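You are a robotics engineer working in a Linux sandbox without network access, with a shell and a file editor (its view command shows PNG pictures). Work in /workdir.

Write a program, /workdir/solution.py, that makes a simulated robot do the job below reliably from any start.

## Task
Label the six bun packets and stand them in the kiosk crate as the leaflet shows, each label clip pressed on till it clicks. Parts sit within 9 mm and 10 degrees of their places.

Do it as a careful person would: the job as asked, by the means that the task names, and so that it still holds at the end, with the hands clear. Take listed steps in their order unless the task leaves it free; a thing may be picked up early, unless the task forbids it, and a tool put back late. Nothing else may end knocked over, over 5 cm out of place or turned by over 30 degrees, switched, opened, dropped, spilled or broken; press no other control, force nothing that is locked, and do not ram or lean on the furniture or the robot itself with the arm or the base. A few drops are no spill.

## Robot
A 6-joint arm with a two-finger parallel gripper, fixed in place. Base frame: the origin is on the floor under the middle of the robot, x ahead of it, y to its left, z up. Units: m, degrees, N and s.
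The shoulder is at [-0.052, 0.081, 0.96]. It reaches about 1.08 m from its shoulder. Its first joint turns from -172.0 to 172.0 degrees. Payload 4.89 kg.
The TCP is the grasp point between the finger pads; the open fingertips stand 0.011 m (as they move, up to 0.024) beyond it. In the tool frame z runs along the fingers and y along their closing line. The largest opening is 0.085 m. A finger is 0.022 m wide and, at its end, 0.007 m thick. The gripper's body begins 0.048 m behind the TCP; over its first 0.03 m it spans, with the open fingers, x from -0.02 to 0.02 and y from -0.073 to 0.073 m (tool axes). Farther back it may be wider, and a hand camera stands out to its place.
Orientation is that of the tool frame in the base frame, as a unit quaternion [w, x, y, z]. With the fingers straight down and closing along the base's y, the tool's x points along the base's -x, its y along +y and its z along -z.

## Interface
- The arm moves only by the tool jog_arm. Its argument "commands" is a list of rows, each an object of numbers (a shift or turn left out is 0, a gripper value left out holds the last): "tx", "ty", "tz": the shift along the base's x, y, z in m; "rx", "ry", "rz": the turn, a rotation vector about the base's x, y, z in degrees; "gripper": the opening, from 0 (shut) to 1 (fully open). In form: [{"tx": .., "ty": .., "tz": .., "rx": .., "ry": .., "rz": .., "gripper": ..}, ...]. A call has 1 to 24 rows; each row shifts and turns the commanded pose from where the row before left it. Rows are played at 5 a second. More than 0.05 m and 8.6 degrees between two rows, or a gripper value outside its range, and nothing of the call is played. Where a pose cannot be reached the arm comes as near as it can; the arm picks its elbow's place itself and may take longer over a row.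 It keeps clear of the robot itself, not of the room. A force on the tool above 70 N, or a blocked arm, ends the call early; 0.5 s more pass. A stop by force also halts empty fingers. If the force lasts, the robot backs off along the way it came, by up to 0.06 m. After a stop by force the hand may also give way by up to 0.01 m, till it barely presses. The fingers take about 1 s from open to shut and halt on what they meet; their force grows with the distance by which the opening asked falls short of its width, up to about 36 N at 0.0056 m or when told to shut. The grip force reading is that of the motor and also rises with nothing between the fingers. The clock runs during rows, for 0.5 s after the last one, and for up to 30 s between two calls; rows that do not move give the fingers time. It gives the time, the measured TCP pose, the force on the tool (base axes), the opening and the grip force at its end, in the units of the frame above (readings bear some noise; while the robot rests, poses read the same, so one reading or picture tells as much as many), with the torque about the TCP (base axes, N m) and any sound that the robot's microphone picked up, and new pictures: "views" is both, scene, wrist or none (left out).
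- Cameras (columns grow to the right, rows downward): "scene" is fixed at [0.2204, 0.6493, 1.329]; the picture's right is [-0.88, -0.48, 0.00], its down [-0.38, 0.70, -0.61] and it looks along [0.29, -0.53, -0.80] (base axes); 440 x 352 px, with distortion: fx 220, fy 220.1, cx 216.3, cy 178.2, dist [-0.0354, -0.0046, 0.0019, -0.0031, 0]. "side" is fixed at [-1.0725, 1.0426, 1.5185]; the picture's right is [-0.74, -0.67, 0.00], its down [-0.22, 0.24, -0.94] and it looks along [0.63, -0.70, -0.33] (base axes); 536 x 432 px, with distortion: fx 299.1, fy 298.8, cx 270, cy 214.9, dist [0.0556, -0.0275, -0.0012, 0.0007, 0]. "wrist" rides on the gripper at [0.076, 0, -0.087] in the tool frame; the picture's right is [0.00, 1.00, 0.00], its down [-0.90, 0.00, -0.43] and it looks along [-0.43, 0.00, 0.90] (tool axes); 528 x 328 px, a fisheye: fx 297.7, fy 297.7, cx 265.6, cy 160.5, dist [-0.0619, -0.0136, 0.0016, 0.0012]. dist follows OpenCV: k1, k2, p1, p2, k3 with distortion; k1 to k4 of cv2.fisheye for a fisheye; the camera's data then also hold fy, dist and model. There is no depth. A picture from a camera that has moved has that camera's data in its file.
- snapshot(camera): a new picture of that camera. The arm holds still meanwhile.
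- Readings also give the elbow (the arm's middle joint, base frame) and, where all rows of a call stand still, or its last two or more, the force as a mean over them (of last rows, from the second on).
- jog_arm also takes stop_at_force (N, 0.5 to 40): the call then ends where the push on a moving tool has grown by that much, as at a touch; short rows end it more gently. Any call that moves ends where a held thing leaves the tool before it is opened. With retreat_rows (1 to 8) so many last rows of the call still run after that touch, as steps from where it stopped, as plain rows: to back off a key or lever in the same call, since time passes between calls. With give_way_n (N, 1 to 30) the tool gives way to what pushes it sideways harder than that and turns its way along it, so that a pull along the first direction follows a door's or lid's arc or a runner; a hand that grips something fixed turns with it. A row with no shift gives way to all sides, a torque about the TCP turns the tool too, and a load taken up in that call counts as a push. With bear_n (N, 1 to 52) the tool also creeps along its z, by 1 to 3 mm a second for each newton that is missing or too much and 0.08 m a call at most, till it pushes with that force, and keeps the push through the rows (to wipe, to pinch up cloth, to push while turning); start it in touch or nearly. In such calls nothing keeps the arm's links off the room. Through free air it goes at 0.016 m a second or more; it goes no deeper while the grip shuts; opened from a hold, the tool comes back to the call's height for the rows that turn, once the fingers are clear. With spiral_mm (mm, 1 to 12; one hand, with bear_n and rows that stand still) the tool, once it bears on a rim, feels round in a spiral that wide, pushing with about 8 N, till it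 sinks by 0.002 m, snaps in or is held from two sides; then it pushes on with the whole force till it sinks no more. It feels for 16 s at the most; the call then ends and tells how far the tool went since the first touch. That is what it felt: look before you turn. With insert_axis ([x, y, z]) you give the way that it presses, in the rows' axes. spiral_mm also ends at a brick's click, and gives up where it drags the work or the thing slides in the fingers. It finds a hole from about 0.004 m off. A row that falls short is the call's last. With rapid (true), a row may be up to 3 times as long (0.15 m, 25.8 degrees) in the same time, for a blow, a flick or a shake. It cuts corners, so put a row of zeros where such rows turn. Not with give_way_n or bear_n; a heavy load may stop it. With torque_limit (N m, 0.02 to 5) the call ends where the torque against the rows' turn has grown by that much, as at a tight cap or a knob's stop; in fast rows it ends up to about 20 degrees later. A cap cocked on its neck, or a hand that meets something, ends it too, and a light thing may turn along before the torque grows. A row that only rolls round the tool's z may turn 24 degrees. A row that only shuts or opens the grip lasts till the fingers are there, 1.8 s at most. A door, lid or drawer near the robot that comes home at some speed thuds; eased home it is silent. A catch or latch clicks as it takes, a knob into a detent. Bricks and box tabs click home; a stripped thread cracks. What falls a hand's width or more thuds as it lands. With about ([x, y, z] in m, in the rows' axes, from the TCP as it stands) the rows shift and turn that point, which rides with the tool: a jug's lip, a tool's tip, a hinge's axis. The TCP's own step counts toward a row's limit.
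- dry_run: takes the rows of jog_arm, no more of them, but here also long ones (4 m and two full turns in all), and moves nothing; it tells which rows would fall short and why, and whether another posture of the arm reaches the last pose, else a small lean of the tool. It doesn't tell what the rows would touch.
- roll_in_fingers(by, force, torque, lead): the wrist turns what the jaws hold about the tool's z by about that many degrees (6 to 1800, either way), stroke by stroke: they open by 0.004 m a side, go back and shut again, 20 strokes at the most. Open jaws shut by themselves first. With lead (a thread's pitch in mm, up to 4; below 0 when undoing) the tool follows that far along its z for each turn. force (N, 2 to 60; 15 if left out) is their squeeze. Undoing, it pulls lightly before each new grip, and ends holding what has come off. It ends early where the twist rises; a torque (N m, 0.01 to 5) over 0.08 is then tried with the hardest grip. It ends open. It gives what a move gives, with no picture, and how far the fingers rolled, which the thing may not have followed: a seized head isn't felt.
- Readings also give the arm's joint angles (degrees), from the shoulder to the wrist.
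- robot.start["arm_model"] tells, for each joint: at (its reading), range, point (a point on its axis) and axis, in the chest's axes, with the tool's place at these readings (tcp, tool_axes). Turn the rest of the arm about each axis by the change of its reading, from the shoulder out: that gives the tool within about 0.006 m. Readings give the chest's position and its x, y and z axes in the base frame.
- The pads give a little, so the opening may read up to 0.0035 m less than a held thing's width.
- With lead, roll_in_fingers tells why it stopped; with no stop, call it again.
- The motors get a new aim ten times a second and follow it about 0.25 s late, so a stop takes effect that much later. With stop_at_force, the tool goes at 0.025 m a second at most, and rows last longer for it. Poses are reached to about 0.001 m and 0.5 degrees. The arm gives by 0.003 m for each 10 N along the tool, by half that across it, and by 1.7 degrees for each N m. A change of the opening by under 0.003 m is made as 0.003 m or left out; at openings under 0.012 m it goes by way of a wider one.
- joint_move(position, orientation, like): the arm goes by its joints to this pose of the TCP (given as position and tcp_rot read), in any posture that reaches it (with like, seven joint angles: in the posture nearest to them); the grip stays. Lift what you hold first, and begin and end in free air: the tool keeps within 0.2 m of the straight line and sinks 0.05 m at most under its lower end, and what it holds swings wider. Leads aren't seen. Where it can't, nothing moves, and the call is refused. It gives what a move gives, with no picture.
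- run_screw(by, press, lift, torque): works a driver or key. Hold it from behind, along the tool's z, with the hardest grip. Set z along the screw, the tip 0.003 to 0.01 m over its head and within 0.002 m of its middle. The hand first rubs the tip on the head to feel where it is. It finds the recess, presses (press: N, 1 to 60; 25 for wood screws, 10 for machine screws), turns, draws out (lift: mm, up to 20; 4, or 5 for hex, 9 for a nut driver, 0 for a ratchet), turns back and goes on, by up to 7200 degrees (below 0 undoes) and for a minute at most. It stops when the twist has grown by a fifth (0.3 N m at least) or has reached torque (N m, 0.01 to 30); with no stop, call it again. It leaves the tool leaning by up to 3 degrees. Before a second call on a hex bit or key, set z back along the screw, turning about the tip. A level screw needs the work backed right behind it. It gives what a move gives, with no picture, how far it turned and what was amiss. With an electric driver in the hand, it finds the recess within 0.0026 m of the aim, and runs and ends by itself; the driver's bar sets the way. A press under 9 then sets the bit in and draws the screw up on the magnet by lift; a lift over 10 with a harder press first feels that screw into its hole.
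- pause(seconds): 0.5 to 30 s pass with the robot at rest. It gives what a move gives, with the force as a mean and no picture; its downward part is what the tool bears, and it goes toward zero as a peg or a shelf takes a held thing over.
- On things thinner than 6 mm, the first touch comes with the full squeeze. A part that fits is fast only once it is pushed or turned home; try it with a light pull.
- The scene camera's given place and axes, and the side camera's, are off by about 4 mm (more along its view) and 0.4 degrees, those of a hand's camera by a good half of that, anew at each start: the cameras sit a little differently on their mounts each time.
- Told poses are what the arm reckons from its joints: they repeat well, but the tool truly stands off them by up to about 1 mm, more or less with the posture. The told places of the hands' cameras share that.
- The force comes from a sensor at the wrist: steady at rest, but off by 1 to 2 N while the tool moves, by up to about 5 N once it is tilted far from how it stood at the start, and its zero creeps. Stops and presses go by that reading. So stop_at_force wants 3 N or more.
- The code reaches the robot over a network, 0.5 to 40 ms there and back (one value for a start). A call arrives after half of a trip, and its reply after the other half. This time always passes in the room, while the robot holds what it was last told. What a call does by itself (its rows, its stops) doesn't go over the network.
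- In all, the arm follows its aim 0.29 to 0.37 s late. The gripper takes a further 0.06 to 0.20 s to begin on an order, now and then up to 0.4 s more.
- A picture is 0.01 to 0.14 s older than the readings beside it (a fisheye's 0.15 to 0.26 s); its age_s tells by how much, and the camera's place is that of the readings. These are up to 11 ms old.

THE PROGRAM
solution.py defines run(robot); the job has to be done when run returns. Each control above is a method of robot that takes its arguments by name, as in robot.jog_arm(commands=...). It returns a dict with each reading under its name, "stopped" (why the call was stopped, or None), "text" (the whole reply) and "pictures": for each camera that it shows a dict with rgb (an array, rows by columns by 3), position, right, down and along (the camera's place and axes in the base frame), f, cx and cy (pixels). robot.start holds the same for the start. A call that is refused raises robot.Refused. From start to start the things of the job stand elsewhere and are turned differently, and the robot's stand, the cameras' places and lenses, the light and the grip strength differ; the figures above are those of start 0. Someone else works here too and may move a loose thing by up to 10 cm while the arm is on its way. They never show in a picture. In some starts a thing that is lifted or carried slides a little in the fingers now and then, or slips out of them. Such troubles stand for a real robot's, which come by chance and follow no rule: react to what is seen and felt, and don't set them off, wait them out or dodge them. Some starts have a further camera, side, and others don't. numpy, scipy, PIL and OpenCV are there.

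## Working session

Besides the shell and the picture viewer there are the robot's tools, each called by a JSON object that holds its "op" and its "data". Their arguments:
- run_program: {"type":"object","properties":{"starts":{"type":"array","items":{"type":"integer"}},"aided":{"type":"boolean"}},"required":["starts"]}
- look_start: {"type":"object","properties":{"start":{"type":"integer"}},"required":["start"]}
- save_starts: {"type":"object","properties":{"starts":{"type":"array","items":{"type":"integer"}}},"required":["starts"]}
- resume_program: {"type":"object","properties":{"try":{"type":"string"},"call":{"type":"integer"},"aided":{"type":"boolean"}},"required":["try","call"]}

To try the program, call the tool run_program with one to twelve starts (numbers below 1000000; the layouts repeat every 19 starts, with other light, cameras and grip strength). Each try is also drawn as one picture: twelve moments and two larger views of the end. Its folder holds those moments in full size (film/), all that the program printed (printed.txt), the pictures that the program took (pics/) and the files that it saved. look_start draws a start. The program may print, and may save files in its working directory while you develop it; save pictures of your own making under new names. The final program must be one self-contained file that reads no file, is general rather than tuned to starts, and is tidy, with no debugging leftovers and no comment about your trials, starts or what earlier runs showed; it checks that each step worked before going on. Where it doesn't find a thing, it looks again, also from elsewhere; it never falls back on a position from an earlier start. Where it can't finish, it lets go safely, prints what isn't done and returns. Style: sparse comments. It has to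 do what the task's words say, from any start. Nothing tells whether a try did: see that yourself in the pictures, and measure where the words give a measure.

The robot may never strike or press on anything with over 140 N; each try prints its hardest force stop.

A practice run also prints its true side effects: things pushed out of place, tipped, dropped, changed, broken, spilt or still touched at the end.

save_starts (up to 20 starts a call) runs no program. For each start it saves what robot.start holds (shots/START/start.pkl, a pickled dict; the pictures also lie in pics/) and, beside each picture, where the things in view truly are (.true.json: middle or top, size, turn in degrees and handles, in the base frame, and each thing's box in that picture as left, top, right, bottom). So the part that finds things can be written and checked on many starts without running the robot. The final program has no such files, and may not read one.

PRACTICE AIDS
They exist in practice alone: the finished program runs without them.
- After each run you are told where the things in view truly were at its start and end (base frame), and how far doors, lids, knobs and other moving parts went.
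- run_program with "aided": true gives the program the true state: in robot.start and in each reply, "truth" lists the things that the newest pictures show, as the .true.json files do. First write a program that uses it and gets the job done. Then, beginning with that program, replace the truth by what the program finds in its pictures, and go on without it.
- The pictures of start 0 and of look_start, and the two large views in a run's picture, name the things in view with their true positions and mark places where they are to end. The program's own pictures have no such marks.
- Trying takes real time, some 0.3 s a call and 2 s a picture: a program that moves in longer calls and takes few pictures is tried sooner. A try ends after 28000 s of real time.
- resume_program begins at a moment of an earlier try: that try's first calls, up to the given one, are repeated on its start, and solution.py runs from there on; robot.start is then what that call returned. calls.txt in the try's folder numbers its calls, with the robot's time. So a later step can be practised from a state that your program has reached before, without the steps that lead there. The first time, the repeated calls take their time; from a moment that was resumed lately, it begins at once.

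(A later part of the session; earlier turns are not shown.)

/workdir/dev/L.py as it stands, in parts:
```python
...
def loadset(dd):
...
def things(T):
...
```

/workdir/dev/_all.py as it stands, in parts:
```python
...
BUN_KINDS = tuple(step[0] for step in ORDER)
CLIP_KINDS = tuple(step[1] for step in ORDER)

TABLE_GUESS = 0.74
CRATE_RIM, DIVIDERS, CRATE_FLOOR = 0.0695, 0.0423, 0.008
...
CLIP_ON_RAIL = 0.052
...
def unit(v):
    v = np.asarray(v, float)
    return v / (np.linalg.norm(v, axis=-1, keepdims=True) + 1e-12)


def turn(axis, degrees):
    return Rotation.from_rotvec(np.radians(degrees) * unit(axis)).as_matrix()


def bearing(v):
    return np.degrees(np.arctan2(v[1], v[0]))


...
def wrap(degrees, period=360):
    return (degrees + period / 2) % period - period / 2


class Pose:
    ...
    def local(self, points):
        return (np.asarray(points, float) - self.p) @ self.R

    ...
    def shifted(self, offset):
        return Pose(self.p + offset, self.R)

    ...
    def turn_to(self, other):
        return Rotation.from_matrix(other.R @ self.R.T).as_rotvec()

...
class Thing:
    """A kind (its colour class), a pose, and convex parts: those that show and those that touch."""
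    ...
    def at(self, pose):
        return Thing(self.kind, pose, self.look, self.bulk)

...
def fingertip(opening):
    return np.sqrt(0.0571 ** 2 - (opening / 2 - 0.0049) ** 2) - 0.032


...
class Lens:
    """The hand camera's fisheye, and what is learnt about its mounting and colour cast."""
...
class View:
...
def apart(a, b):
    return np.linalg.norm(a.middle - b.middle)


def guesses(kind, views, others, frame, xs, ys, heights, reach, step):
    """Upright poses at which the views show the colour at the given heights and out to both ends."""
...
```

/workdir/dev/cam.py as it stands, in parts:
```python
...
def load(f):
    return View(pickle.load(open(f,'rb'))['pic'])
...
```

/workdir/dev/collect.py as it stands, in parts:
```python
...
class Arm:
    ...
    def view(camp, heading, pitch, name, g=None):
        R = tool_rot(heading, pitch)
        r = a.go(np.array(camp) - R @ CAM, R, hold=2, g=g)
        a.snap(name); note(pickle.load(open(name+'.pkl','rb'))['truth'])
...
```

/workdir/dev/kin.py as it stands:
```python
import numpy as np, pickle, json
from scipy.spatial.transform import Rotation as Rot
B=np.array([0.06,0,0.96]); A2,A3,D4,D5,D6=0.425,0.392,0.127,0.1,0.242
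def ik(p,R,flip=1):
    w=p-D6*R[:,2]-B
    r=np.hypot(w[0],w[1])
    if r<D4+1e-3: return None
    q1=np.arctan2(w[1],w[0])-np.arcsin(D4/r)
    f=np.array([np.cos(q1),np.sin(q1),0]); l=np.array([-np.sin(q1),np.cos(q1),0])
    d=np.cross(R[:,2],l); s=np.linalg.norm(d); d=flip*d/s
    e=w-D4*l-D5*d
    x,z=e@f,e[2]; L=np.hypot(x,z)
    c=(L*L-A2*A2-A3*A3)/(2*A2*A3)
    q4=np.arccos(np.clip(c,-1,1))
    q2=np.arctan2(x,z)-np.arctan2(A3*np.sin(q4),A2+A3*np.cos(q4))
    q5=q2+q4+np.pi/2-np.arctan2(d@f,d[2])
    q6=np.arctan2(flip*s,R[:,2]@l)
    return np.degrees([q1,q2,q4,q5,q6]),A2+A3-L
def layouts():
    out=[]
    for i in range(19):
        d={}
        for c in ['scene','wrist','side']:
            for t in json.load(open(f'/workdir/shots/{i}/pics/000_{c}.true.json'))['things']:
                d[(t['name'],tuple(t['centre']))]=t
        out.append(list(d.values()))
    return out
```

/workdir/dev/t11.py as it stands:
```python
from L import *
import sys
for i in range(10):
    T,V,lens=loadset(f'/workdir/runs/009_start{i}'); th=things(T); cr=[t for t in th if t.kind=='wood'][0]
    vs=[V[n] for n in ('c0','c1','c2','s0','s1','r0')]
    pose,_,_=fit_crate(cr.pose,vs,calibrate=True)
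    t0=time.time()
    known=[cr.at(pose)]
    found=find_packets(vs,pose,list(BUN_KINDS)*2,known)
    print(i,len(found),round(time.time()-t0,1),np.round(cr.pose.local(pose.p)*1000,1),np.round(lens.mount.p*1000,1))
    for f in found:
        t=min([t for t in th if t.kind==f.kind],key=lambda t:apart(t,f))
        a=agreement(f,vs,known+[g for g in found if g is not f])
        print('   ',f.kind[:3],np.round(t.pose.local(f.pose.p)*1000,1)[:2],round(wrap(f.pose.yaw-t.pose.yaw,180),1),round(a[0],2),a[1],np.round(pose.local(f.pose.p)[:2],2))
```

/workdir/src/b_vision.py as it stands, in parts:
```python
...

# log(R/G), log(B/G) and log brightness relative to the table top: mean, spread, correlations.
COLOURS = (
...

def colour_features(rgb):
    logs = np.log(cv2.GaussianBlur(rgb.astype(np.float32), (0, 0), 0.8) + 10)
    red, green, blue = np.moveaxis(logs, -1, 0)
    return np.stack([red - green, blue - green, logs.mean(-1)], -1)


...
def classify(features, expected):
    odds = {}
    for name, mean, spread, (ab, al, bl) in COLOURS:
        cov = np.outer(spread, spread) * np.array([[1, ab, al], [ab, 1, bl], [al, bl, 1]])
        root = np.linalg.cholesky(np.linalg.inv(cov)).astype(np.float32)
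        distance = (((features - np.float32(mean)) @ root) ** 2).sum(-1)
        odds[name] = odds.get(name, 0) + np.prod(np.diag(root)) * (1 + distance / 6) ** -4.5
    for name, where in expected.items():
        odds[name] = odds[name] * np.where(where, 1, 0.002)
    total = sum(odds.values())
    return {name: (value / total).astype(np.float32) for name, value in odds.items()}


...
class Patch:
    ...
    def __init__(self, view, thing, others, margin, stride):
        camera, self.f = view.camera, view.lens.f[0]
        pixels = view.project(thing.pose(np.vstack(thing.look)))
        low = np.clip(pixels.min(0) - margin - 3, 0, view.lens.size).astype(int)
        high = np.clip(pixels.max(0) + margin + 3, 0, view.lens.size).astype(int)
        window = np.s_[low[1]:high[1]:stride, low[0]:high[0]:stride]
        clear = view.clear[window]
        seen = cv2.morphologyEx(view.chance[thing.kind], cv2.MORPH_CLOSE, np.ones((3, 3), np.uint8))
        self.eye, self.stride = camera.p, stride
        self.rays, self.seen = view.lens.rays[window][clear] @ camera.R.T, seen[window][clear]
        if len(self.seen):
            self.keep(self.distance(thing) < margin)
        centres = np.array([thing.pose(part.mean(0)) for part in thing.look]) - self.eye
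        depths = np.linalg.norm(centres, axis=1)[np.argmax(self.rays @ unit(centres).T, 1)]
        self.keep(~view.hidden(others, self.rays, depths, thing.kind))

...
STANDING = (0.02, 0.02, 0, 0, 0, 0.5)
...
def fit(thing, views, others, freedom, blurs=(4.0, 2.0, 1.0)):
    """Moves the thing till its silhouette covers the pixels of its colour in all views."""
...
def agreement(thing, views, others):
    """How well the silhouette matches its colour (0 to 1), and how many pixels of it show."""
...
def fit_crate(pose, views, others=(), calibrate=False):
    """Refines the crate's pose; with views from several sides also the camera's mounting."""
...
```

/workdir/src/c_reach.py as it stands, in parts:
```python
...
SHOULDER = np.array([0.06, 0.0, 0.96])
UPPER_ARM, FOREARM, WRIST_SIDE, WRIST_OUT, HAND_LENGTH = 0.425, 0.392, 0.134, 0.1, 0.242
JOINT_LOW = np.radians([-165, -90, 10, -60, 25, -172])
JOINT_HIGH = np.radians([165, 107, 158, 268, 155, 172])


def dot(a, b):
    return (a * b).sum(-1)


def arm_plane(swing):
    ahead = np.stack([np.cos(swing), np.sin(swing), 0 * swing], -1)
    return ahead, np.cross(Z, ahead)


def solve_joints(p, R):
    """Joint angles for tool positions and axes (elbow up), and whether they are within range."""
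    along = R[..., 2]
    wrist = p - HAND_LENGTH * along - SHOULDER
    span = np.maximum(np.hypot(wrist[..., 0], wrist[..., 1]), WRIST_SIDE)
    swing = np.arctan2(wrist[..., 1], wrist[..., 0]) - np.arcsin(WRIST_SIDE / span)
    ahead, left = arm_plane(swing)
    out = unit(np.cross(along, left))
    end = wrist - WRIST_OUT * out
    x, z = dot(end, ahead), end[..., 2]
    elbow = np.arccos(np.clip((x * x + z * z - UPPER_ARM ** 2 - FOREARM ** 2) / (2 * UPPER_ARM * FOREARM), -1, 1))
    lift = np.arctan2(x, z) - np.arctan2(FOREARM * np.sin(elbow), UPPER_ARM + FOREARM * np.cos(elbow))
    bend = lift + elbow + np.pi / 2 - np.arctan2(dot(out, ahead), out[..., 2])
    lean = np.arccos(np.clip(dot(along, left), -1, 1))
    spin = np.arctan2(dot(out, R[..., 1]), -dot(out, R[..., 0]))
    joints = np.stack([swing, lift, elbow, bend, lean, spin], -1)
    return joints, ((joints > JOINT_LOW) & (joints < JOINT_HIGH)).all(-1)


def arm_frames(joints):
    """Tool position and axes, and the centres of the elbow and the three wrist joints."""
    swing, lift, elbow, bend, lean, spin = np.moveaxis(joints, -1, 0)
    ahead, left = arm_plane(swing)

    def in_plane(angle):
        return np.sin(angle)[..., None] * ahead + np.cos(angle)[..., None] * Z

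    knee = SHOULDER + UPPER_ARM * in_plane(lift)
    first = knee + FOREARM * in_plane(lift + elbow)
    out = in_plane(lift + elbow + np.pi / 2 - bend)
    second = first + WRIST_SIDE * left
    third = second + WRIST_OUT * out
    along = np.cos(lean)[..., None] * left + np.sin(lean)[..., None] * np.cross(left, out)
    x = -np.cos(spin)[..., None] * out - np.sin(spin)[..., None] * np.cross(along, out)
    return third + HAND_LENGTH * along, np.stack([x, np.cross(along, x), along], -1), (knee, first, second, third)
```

```bash
cd /workdir && python3 - <<'EOF'
s=open('src/b_vision.py').read()
old=s[s.index('# log(R/G)'):s.index('def colour_features')]
new='''# Weight, then mean, spread and correlations of log(R/G), log(B/G) and log brightness, all
# relative to the table top.
COLOURS = (
    ('table', 1.5, (0.00, 0.00, -0.01), (0.045, 0.025, 0.20), (0.16, -0.12, 0.02)),
    ('grey', 0.7, (0.14, 0.12, -0.97), (0.036, 0.057, 0.56), (0.17, 0.29, 0.49)),
    ('grey', 0.7, (0.13, 0.04, -0.34), (0.028, 0.032, 0.28), (0.39, 0.16, 0.36)),
    ('paper', 1.0, (0.20, 0.17, 0.70), (0.020, 0.028, 0.22), (-0.17, -0.23, 0.20)),
    ('pink', 1.0, (0.39, 0.25, 0.63), (0.077, 0.024, 0.11), (0.18, -0.27, 0.10)),
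    ('wood', 0.6, (0.44, -0.25, -0.25), (0.057, 0.096, 0.31), (-0.88, -0.57, 0.60)),
    ('wood', 0.5, (0.38, -0.15, 0.32), (0.029, 0.055, 0.22), (-0.65, -0.57, 0.23)),
    ('wood', 0.1, (0.31, -0.02, 0.05), (0.035, 0.050, 0.28), (-0.60, 0.00, 0.00)),
    ('cocoa', 0.4, (0.28, -0.01, -0.70), (0.075, 0.040, 0.18), (-0.03, 0.00, 0.35)),
    ('cocoa', 0.7, (0.43, -0.02, -0.52), (0.069, 0.085, 0.23), (-0.54, -0.42, 0.51)),
    ('sugared', 0.2, (0.24, 0.01, -0.04), (0.028, 0.034, 0.21), (-0.23, -0.01, 0.32)),
    ('sugared', 0.3, (0.26, 0.02, 0.25), (0.028, 0.045, 0.22), (-0.69, -0.38, 0.56)),
    ('sugared', 0.5, (0.25, 0.06, 0.62), (0.025, 0.045, 0.18), (-0.74, -0.39, 0.41)),
    ('golden', 0.6, (0.54, -0.49, -0.37), (0.075, 0.205, 0.19), (-0.76, 0.12, -0.21)),
    ('golden', 0.4, (0.61, -0.43, -0.12), (0.045, 0.144, 0.17), (-0.72, -0.48, 0.51)),
    ('red', 1.0, (1.06, 0.23, -0.19), (0.235, 0.149, 0.30), (0.79, -0.32, 0.16)),
    ('green', 1.0, (-0.43, -0.28, -0.24), (0.155, 0.102, 0.33), (0.73, 0.50, 0.85)),
    ('blue', 1.0, (-0.14, 0.64, -0.05), (0.110, 0.105, 0.31), (-0.86, 0.44, -0.19)),
)


'''
s=s.replace(old,new).replace("for name, mean, spread,","for name, weight, mean, spread,").replace("odds.get(name, 0) + np.prod","odds.get(name, 0) + weight * np.prod")
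s=s.replace("""        seen = cv2.morphologyEx(view.chance[thing.kind], cv2.MORPH_CLOSE, np.ones((3, 3), np.uint8))
""","").replace("seen[window][clear]\n","view.chance[thing.kind][window][clear]\n")
s=s.replace("""    return {name: (value / total).astype(np.float32) for name, value in odds.items()}""",
"""    chance = {name: (value / total).astype(np.float32) for name, value in odds.items()}
    for name in BUN_KINDS + CLIP_KINDS:
        gap = np.ones((9, 9) if name in CLIP_KINDS else (3, 3), np.uint8)
        chance[name] = cv2.morphologyEx(chance[name], cv2.MORPH_CLOSE, gap)
    return chance""")
open('src/b_vision.py','w').write(s)
EOF
cd dev && cat > t17.py <<'EOF'
from L import *
E=[]
for i in range(10):
    T,V,lens=loadset(f'/workdir/runs/009_start{i}'); th=things(T); cr=[t for t in th if t.kind=='wood'][0]
    vs=[V[n] for n in ('c0','c1','c2','s0','s1','r0')]
    pose,_,_=fit_crate(cr.pose,vs,calibrate=True); known=[cr.at(pose)]
    t0=time.time(); line=[]
    for kind in CLIP_KINDS:
        for g in guesses(kind,vs,known,pose,(-0.45,0.4),(-0.33,0.0),(0.027,0.048),0.022,0.004):
            f=fit(Thing(kind,g.shifted(CLIP_ON_RAIL*Z)),vs,known,STANDING,(4.0,2.0,1.0))
            t=min([t for t in th if t.kind==f.kind],key=lambda t:apart(t,f)); a=agreement(f,vs,known)
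            e=t.pose.local(f.pose.p)*1000; dy=wrap(f.pose.yaw-t.pose.yaw,180)
            line.append(f'{kind[0]} {e[0]:.1f} {e[1]:.1f} {dy:.1f} ({a[0]:.2f})')
    print(i,round(time.time()-t0,1),' | '.join(line))
EOF
python3 t17.py;  python3 t11.py | awk '/^[0-9]/{printf "\n%s %s %s:", $1,$2,$3; next} {gsub(/\[[^]]*\]$/,""); gsub(/ +/," "); printf "%s|", $0}'
```

```text
0 1.0 b 1.6 0.7 -0.2 (0.97) | b 3.3 1.0 0.4 (0.95) | g 1.9 0.7 0.0 (0.98) | g 0.7 1.4 -0.7 (0.98) | r 1.1 0.5 -0.6 (0.95) | r 2.8 1.1 0.6 (0.96)
1 1.0 b 0.0 -1.0 -0.4 (0.95) | b 2.3 0.1 0.2 (0.96) | g 0.7 -1.1 -0.3 (0.97) | g -1.6 -1.5 -1.6 (0.98) | r -0.6 -1.0 -0.9 (0.96) | r 1.5 -1.2 0.1 (0.97)
2 0.9 b 0.4 -0.4 0.7 (0.97) | b 1.8 -1.0 1.0 (0.96) | g 1.1 -0.3 0.6 (0.98) | g -0.9 -1.0 0.3 (0.98) | r 0.3 -1.1 -0.0 (0.94) | r 0.9 -1.0 1.0 (0.96)
3 0.9 b 0.2 -0.8 0.0 (0.97) | b 1.9 -0.5 0.4 (0.92) | g 0.8 -1.6 0.5 (0.97) | g -0.7 -1.2 -0.9 (0.97) | r 0.2 -1.1 -0.8 (0.96) | r 1.5 -1.1 0.4 (0.97)
4 1.0 b -0.7 -0.1 0.3 (0.98) | b 1.6 -0.2 0.4 (0.96) | g -0.3 -0.7 0.7 (0.98) | g -1.3 -0.1 -0.3 (0.98) | r -0.5 -0.4 0.2 (0.96) | r 0.6 -0.0 0.8 (0.97)
5 0.9 b -0.2 -0.7 -0.5 (0.97) | b 1.3 -0.7 0.3 (0.94) | g -0.2 -1.4 0.4 (0.98) | g -2.0 -0.3 -0.4 (0.97) | r 0.2 -0.5 1.1 (0.97) | r -1.3 -1.3 -1.2 (0.92)
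6 0.9 b 0.8 0.2 -0.5 (0.96) | b 2.4 0.7 -0.2 (0.95) | g 1.2 -0.1 -0.2 (0.97) | g -1.3 0.7 -1.3 (0.98) | r 0.1 0.1 -0.8 (0.95) | r 1.2 0.3 0.0 (0.96)
7 1.1 b 1.3 0.1 0.2 (0.97) | b 3.0 1.0 0.9 (0.93) | g 1.2 -0.1 0.2 (0.98) | g -1.2 -0.4 -1.1 (0.97) | r 1.2 0.1 0.9 (0.97) | r 1.1 -0.8 -0.5 (0.94)
8 0.8 b 1.1 -1.2 0.6 (0.96) | b 1.9 -1.4 0.2 (0.92) | g 1.1 -1.8 0.7 (0.98) | g -0.9 -1.5 0.4 (0.97) | r 0.6 -1.5 0.3 (0.97) | r 1.5 -1.7 0.8 (0.97) | r 0.6 -1.5 0.3 (0.97)
9 0.8 b -0.1 -1.4 0.5 (0.94) | b 1.9 -1.2 0.8 (0.95) | g 0.4 -1.8 0.4 (0.97) | g -1.8 -1.0 -0.6 (0.98) | r -0.2 -1.6 -0.2 (0.96) | r 0.7 -1.3 0.4 (0.96)

0 6 4.7: sug [-0.1 1.4] 0.3 0.93 8171 | sug [1.4 3.1] -1.4 0.93 5335 | gol [-2.4 1.1] -1.9 0.93 10315 | gol [ 1.5 -1.3] -1.8 0.92 7649 | coc [-1.9 -1.2] -1.3 0.85 10174 | coc [1.3 1.9] -0.4 0.84 7249 |
1 6 4.4: gol [-1.4 -1.1] 0.0 0.93 7246 | sug [ 0.5 -1.3] 0.1 0.91 5858 | gol [-0.8 0.4] -1.2 0.87 8684 | sug [-0.2 -0.1] -0.4 0.76 9301 | coc [-1.2 -0. ] -1.3 0.71 4988 | coc [ 0.9 -0.7] -1.9 0.64 8083 |
2 6 4.8: gol [ 0.9 -0.6] 0.1 0.96 8357 | coc [0.1 0.8] -1.3 0.89 8044 | sug [-0.4 -0.1] -1.4 0.87 8381 | sug [-0. -1.5] -3.0 0.82 7554 | coc [0. 0.6] -0.0 0.82 10865 | gol [-1.2 2. ] 0.1 0.8 6063 |
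3 6 4.8: gol [-1.3 -1.4] -1.1 0.96 9129 | coc [0.5 0.8] -0.6 0.88 6646 | sug [-1.7 -0.7] -0.1 0.89 5692 | gol [-0.9 1.5] -0.4 0.85 4080 | sug [1. 1.3] -2.0 0.82 6351 | coc [ 0.4 -1.2] -0.4 0.82 10394 |
4 6 4.7: gol [ 1.1 -0.1] -0.5 0.95 8696 | gol [-1.2 -1.9] -0.9 0.94 7992 | sug [-0.5 -1.5] 0.3 0.92 7567 | sug [-0.2 0.8] -0.1 0.9 7115 | coc [0.1 1.3] -1.7 0.88 7289 | coc [-0.3 -1.3] -2.0 0.71 8624 |
5 6 4.7: gol [-0.5 2. ] -0.6 0.97 7678 | coc [0.8 1.5] -1.6 0.9 6463 | sug [ 0.7 -2.4] -0.7 0.85 8254 | sug [ 1. -1.9] 1.8 0.85 6461 | gol [1.3 2.1] -1.5 0.83 8101 | coc [ 0.2 -0.8] -2.4 0.84 10274 |
6 6 4.9: sug [-0. -0.6] 0.3 0.94 9951 | coc [ 0.2 -0.2] -0.8 0.92 11026 | gol [-0.5 2.9] -2.7 0.9 8077 | coc [-1.1 -1.4] -1.2 0.9 6703 | gol [-2.1 1.1] -1.7 0.92 6390 | sug [0.8 2.1] -0.5 0.88 4131 |
7 6 4.5: gol [0.1 1.4] 0.3 0.93 7350 | gol [-2.4 -0.4] -0.5 0.92 5473 | sug [-1.3 0.9] 0.5 0.84 11310 | coc [-0.5 0.3] -1.7 0.84 6726 | coc [ 0. -0.2] 0.2 0.82 7331 | sug [ 1.3 -1.9] 0.4 0.68 7408 |
8 6 4.5: gol [-0.5 -1.7] 0.6 0.93 7030 | gol [-0. -2.] -0.3 0.92 7437 | sug [ 0.9 -1.6] -0.9 0.9 9605 | sug [0.5 1. ] -1.7 0.88 5666 | coc [ 1.8 -1. ] -0.2 0.85 8313 | coc [0.2 0. ] -0.6 0.83 8269 |
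9 6 4.4: gol [0.8 2.2] -0.4 0.96 5283 | sug [ 3.6 -1.1] 1.3 0.96 3069 | gol [ 1.6 -2.8] -0.6 0.95 8110 | coc [-0.9 0.5] 1.4 0.9 6685 | coc [-0.8 -1.1] -0.3 0.85 11465 | sug [1. 0.] -1.6 0.87 11198 |
```

```bash
cd /workdir
sed -n '/^def run/,$p' runs/008_start14/solution.py | cut -c1-200; cut -c1-170 runs/008_start14/printed.txt | tail -60
```

```text
def run(robot):
    a = Arm(robot)
    std = ('time','position','tcp_rot','wrist_force','mean force','torque','grip_w','grasp_f','joint','elbow','chest')
    def log(n):
        r=a.last; print(n, r['position'], r.get('mean force'), r['grip_width'], [l for l in r['text'].split('\n') if not l.startswith(std)])
    def tr(): print([(t['centre'],t['tilt'],t['foot_top_z']) for t in a.r.snapshot(camera='wrist')['truth'] if ('coco' in t['name'] or 'blue' in t['name']) and t['centre'][2]>0.822])
    log('s'); tr()
    a.last = robot.jog_arm(commands=[dict(tx=-0.0018,ty=0.0018),dict(tz=0)]); log('shift'); tr()
    for k in range(12):
        a.last = robot.jog_arm(commands=[dict(tz=-0.002),dict(tz=0),dict(tz=0)]); log('press')
        if a.last['wrist_force'][2] > 26: break
    tr()
    a.last = robot.jog_arm(commands=[dict(tz=0.012),dict(tz=0),dict(tz=0)]); log('up'); tr()
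    a.last = robot.jog_arm(commands=[dict(gripper=0.3)]); log('open'); tr()
s [0.7307, 0.3547, 0.9218] [-0.02, 0.24, 0.4] 0.0084 []
[([0.729, 0.356, 0.827], 0, [0.748, 0.906]), ([0.731, 0.354, 0.901], 0, [0.886, 0.917])]
shift [0.7294, 0.3561, 0.9219] None 0.0084 []
[([0.729, 0.356, 0.827], 0, [0.748, 0.906]), ([0.729, 0.356, 0.901], 0, [0.886, 0.917])]
press [0.7292, 0.356, 0.92] [-0.19, 0.15, 0.29] 0.0084 []
press [0.7292, 0.3562, 0.9178] [0.06, 0.66, 0.08] 0.0084 []
press [0.7291, 0.356, 0.9159] [-0.23, 0.53, 0.38] 0.0084 []
press [0.7292, 0.356, 0.9148] [-0.71, 0.43, 2.3] 0.0084 []
press [0.7293, 0.3561, 0.9146] [-1.04, 0.31, 6.34] 0.0084 []
press [0.7295, 0.3561, 0.9146] [-1.34, 0.23, 8.47] 0.0084 []
press [0.7292, 0.3563, 0.9136] [-1.2, -0.66, 11.8] 0.0084 ['heard: snap']
press [0.7291, 0.3562, 0.9136] [-0.18, 1.29, 14.08] 0.0084 []
press [0.7293, 0.3563, 0.9136] [-2.64, -0.66, 18.18] 0.0084 []
press [0.7292, 0.3562, 0.9135] [-1.64, 0.72, 21.6] 0.0084 []
press [0.7292, 0.3562, 0.9135] [-2.06, 0.66, 25.26] 0.0084 []
press [0.7292, 0.3562, 0.9135] [-2.68, 0.45, 28.97] 0.0084 []
[([0.73, 0.356, 0.827], 0, [0.748, 0.906]), ([0.73, 0.356, 0.893], 0, [0.878, 0.908])]
up [0.7292, 0.3562, 0.9135] [0.83, 1.67, 9.26] 0.0084 []
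[([0.73, 0.356, 0.827], 0, [0.748, 0.906]), ([0.73, 0.356, 0.893], 0, [0.878, 0.908])]
open [0.7292, 0.3562, 0.9136] [0.42, 0.31, 0.85] 0.0255 []
[([0.73, 0.356, 0.827], 0, [0.748, 0.906]), ([0.73, 0.356, 0.893], 0, [0.878, 0.908])]
```

```bash
cd /workdir && python3 - <<'EOF'
s=open('src/c_reach.py').read()
s=s.replace('''JOINT_HIGH = np.radians([165, 107, 158, 268, 155, 172])
''','''JOINT_HIGH = np.radians([165, 107, 158, 268, 155, 172])
LONGEST = 0.8132
''')
s=s.replace('''    """Joint angles for tool positions and axes (elbow up), and whether they are within range."""''',
'''    """Joint angles for tool positions and axes (elbow up), and the shift that they are beyond reach."""''')
s=s.replace('''    return joints, ((joints > JOINT_LOW) & (joints < JOINT_HIGH)).all(-1)
''','''    beyond = np.maximum(x - np.sqrt(np.maximum(LONGEST ** 2 - z * z, 0)), 0)
    return joints, beyond[..., None] * ahead


def in_range(joints):
    return ((joints > JOINT_LOW) & (joints < JOINT_HIGH)).all(-1)
''')
s=s[:s.index('def arm_frames')]
s+='''def arm_balls(joints):
    """Centres of balls that cover the forearm and the wrist."""
    swing, lift, elbow, bend = np.moveaxis(joints, -1, 0)[:4]
    ahead, left = arm_plane(swing)

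    def in_plane(angle):
        return np.sin(angle)[..., None] * ahead + np.cos(angle)[..., None] * Z

    forearm, out = in_plane(lift + elbow), in_plane(lift + elbow + np.pi / 2 - bend)
    end = SHOULDER + UPPER_ARM * in_plane(lift) + FOREARM * forearm
    return np.stack([end - back * forearm for back in (0.06, 0.12, 0.18, 0.25)]
                    + [end + side * left for side in (-0.015, 0.035, 0.085)]
                    + [end + WRIST_SIDE * left + far * out for far in (-0.015, 0.045, 0.11)], -2)


def edges(part, spacing=0.012):
    low, high = part.min(0), part.max(0)
    ticks = [np.linspace(a, b, 2 + int((b - a) / spacing)) for a, b in zip(low, high)]
    ends = list(zip(low, high))
    return np.vstack([box(*ends[:i], ticks[i], *ends[i + 1:]) for i in range(3)])


class Body:
    """The hand at some opening, and what it holds, as balls in the tool frame."""

    def __init__(self, opening, load=None):
        half, tip = opening / 2, fingertip(opening)
        balls = [(0, 0, -z, 0.046) for z in (0.13, 0.18, 0.225, 0.26)]
        for s in (-1, 1):
            balls += [(x, s * (half + 0.0045), tip - z, 0.005) for x in (-0.007, 0, 0.007) for z in (0.004, 0.014, 0.026)]
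            balls += [(0, s * (half + 0.014), tip - 0.044, 0.016), (0, s * (half / 2 + 0.03), tip - 0.068, 0.021),
                      (0, s * 0.02, -0.09, 0.04), (0.085, s * 0.012, -0.105, 0.03)]
        if load:
            balls += [(*point, 0) for part in load.bulk for point in load.pose(edges(part))]
        self.centres, self.radii = np.array(balls)[:, :3], np.array(balls)[:, 3]

    def placed(self, p, R, joints):
        arm = arm_balls(joints)
        centres = np.concatenate([p[:, None] + self.centres @ R.transpose(0, 2, 1), arm], 1)
        return centres, np.append(self.radii, [0.046] * arm.shape[1])

    def lowest(self, p, R):
        centres, radii = self.placed(p, R, solve_joints(p, R)[0])
        return (centres[..., 2] - radii).min(1)

    def gaps(self, p, R, things):
        """Least distance to the things at each of the tool poses."""
        centres, radii = self.placed(p, R, solve_joints(p, R)[0])
        least = np.full(len(p), 0.1)
        for thing in things:
            local = thing.pose.local(centres)
            for part in thing.bulk:
                out = np.maximum(part.min(0) - local, local - part.max(0))
                distance = np.sqrt(dot(np.maximum(out, 0), out)) + np.minimum(out.max(-1), 0)
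                least = np.minimum(least, (distance - radii).min(1))
        return least


class Way:
    """A dense run of tool poses, drawn in toward the shoulder where the arm is too short."""

    def __init__(self, p, R):
        self.p, self.R = p, R
        for _ in range(3):
            joints, beyond = solve_joints(self.p, R)
            self.p = self.p - beyond
        self.drawn_in = np.abs(self.p - p).max()
        self.possible = in_range(joints[1:]).all() and np.abs(np.diff(joints, axis=0)).max() < 0.6

    def __getitem__(self, i):
        return Pose(self.p[i], self.R[i])

    def gaps(self, body, things):
        return body.gaps(self.p, self.R, things)


def shares(distance, angle):
    return np.linspace(0, 1, 2 + int(max(distance / 0.012, angle / 0.04)))[:, None]


def straight(a, b):
    s = shares(np.linalg.norm(b.p - a.p), np.linalg.norm(a.turn_to(b)))
    return Way(a.p + s * (b.p - a.p), Rotation.from_rotvec(s * a.turn_to(b)).as_matrix() @ a.R)


def sweep(a, b, long_way, body, floor):
    """Round the shoulder from a to b, turning about the upright, with all of the body above the floor."""
    spin = np.radians(wrap(bearing(b.R[:, 1]) - bearing(a.R[:, 1])))
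    spin -= long_way * np.sign(spin) * 2 * np.pi
    rest = Rotation.from_matrix(turn(Z, -np.degrees(spin)) @ b.R @ a.R.T).as_rotvec()
    s = shares(1.1 * np.linalg.norm(b.p - a.p), abs(spin) + np.linalg.norm(rest))
    R = (Rotation.from_rotvec(s * spin * Z) * Rotation.from_rotvec(s * rest)).as_matrix() @ a.R
    ends = np.array([(np.hypot(*d[:2]), np.radians(bearing(d)), d[2]) for d in (a.p - SHOULDER, b.p - SHOULDER)])
    radius, angle, height = (ends[0] + s * (ends[1] - ends[0])).T
    p = SHOULDER + np.stack([radius * np.cos(angle), radius * np.sin(angle), height], 1)
    return Way(p + np.maximum(floor - body.lowest(p, R), 0)[:, None] * Z, R)


def route(start, goal, body, things):
    """Up, across above all standing packets, and down; None if no such way is clear."""

    def raised(pose, floor):
        return pose.shifted(max(0, floor - body.lowest(pose.p[None], pose.R[None])[0]) * Z)

    def nearer(pose, radius):
        out = (pose.p - SHOULDER) * (1, 1, 0)
        return pose.shifted(-unit(out) * max(0, np.linalg.norm(out) - radius))

    def clear(way, margin, *ends):
        gaps = way.gaps(body, things)
        return way.possible and gaps.min() > min([margin] + [gaps[end] - 0.004 for end in ends])

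    for height, radius in ((0.195, 1.2), (0.195, 0.82), (0.23, 0.72), (0.28, 0.55)):
        floor = TABLE_TOP + height
        up, down = straight(start, raised(start, floor)), straight(raised(goal, floor), goal)
        if not (clear(up, 0.008, 0) and clear(down, 0.008, -1)):
            return None
        a, b = nearer(up[-1], radius), nearer(down[0], radius)
        inward, outward = straight(up[-1], a), straight(b, down[0])
        if clear(inward, 0.02, 0) and clear(outward, 0.02, -1):
            for long_way in (0, 1):
                across = sweep(a, b, long_way, body, floor)
                if across.possible and clear(across, 0.02, 0, -1):
                    return [up, inward, across, outward, down]
    return None


'''
open('src/c_reach.py','w').write(s)
for f in ('a_head','b_vision'):
    s=open(f'src/{f}.py').read().replace('TABLE_GUESS','TABLE_TOP'); open(f'src/{f}.py','w').write(s)
EOF
cat > src/d_arm.py <<'EOF'
# ---------------------------------------------------------------- moving the arm

def row(shift=(0, 0, 0), rotation=(0, 0, 0)):
    return dict(zip(('tx', 'ty', 'tz', 'rx', 'ry', 'rz'), map(float, [*shift, *np.degrees(rotation)])))


class Arm:
    def __init__(self, robot):
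        self.robot, self.lens = robot, None
        self.note(robot.start)

    def note(self, reply):
        w, *xyz = reply['tcp_rot']
        self.pose = Pose(reply['position'], Rotation.from_quat([*xyz, w]).as_matrix())
        self.opening = float(np.clip(reply['grip_width'], 0, FULL_OPENING))
        self.force = np.array(reply.get('mean force') or reply['wrist_force'], float)
        self.stopped, self.text = reply.get('stopped'), reply.get('text', '')

    def play(self, rows, **options):
        """Plays the rows; False if they were cut short."""
        for i in range(0, len(rows), 24):
            self.note(self.robot.jog_arm(commands=rows[i:i + 24], **options))
            if self.stopped:
                return False
        return True

    def grip(self, opening):
        self.play([dict(row(), gripper=opening / FULL_OPENING), row()])

    def follow(self, ways, stride=3, **options):
        rows, last = [], self.pose
        for way in ways:
            if np.linalg.norm(way.p[-1] - last.p) + np.linalg.norm(last.turn_to(way[-1])) < 0.0003:
                continue
            for i in [*range(stride, len(way.p) - 1, stride), -1]:
                shift, rotation = way.p[i] - last.p, last.turn_to(way[i])
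                parts = 1 + int(max(np.linalg.norm(shift) / 0.048, np.linalg.norm(rotation) / 0.145))
                rows += [row(shift / parts, rotation / parts)] * parts
                last = way[i]
            rows.append(row())
        return self.play(rows, **options)

    def move(self, goal, **options):
        return self.follow([straight(self.pose, goal)], stride=1, **options)

    def trim(self, goal):
        for _ in range(2):
            if np.linalg.norm(goal.p - self.pose.p) > 0.0006 or np.linalg.norm(self.pose.turn_to(goal)) > 0.005:
                self.move(goal)

    def look(self, zones):
        self.play([row()])
        picture = self.robot.snapshot(camera='wrist')['pictures']['wrist']
        self.lens = self.lens or Lens(picture)
        return View(picture, self.lens, self.pose, self.opening, zones)


EOF
```

```text
(no output)
```

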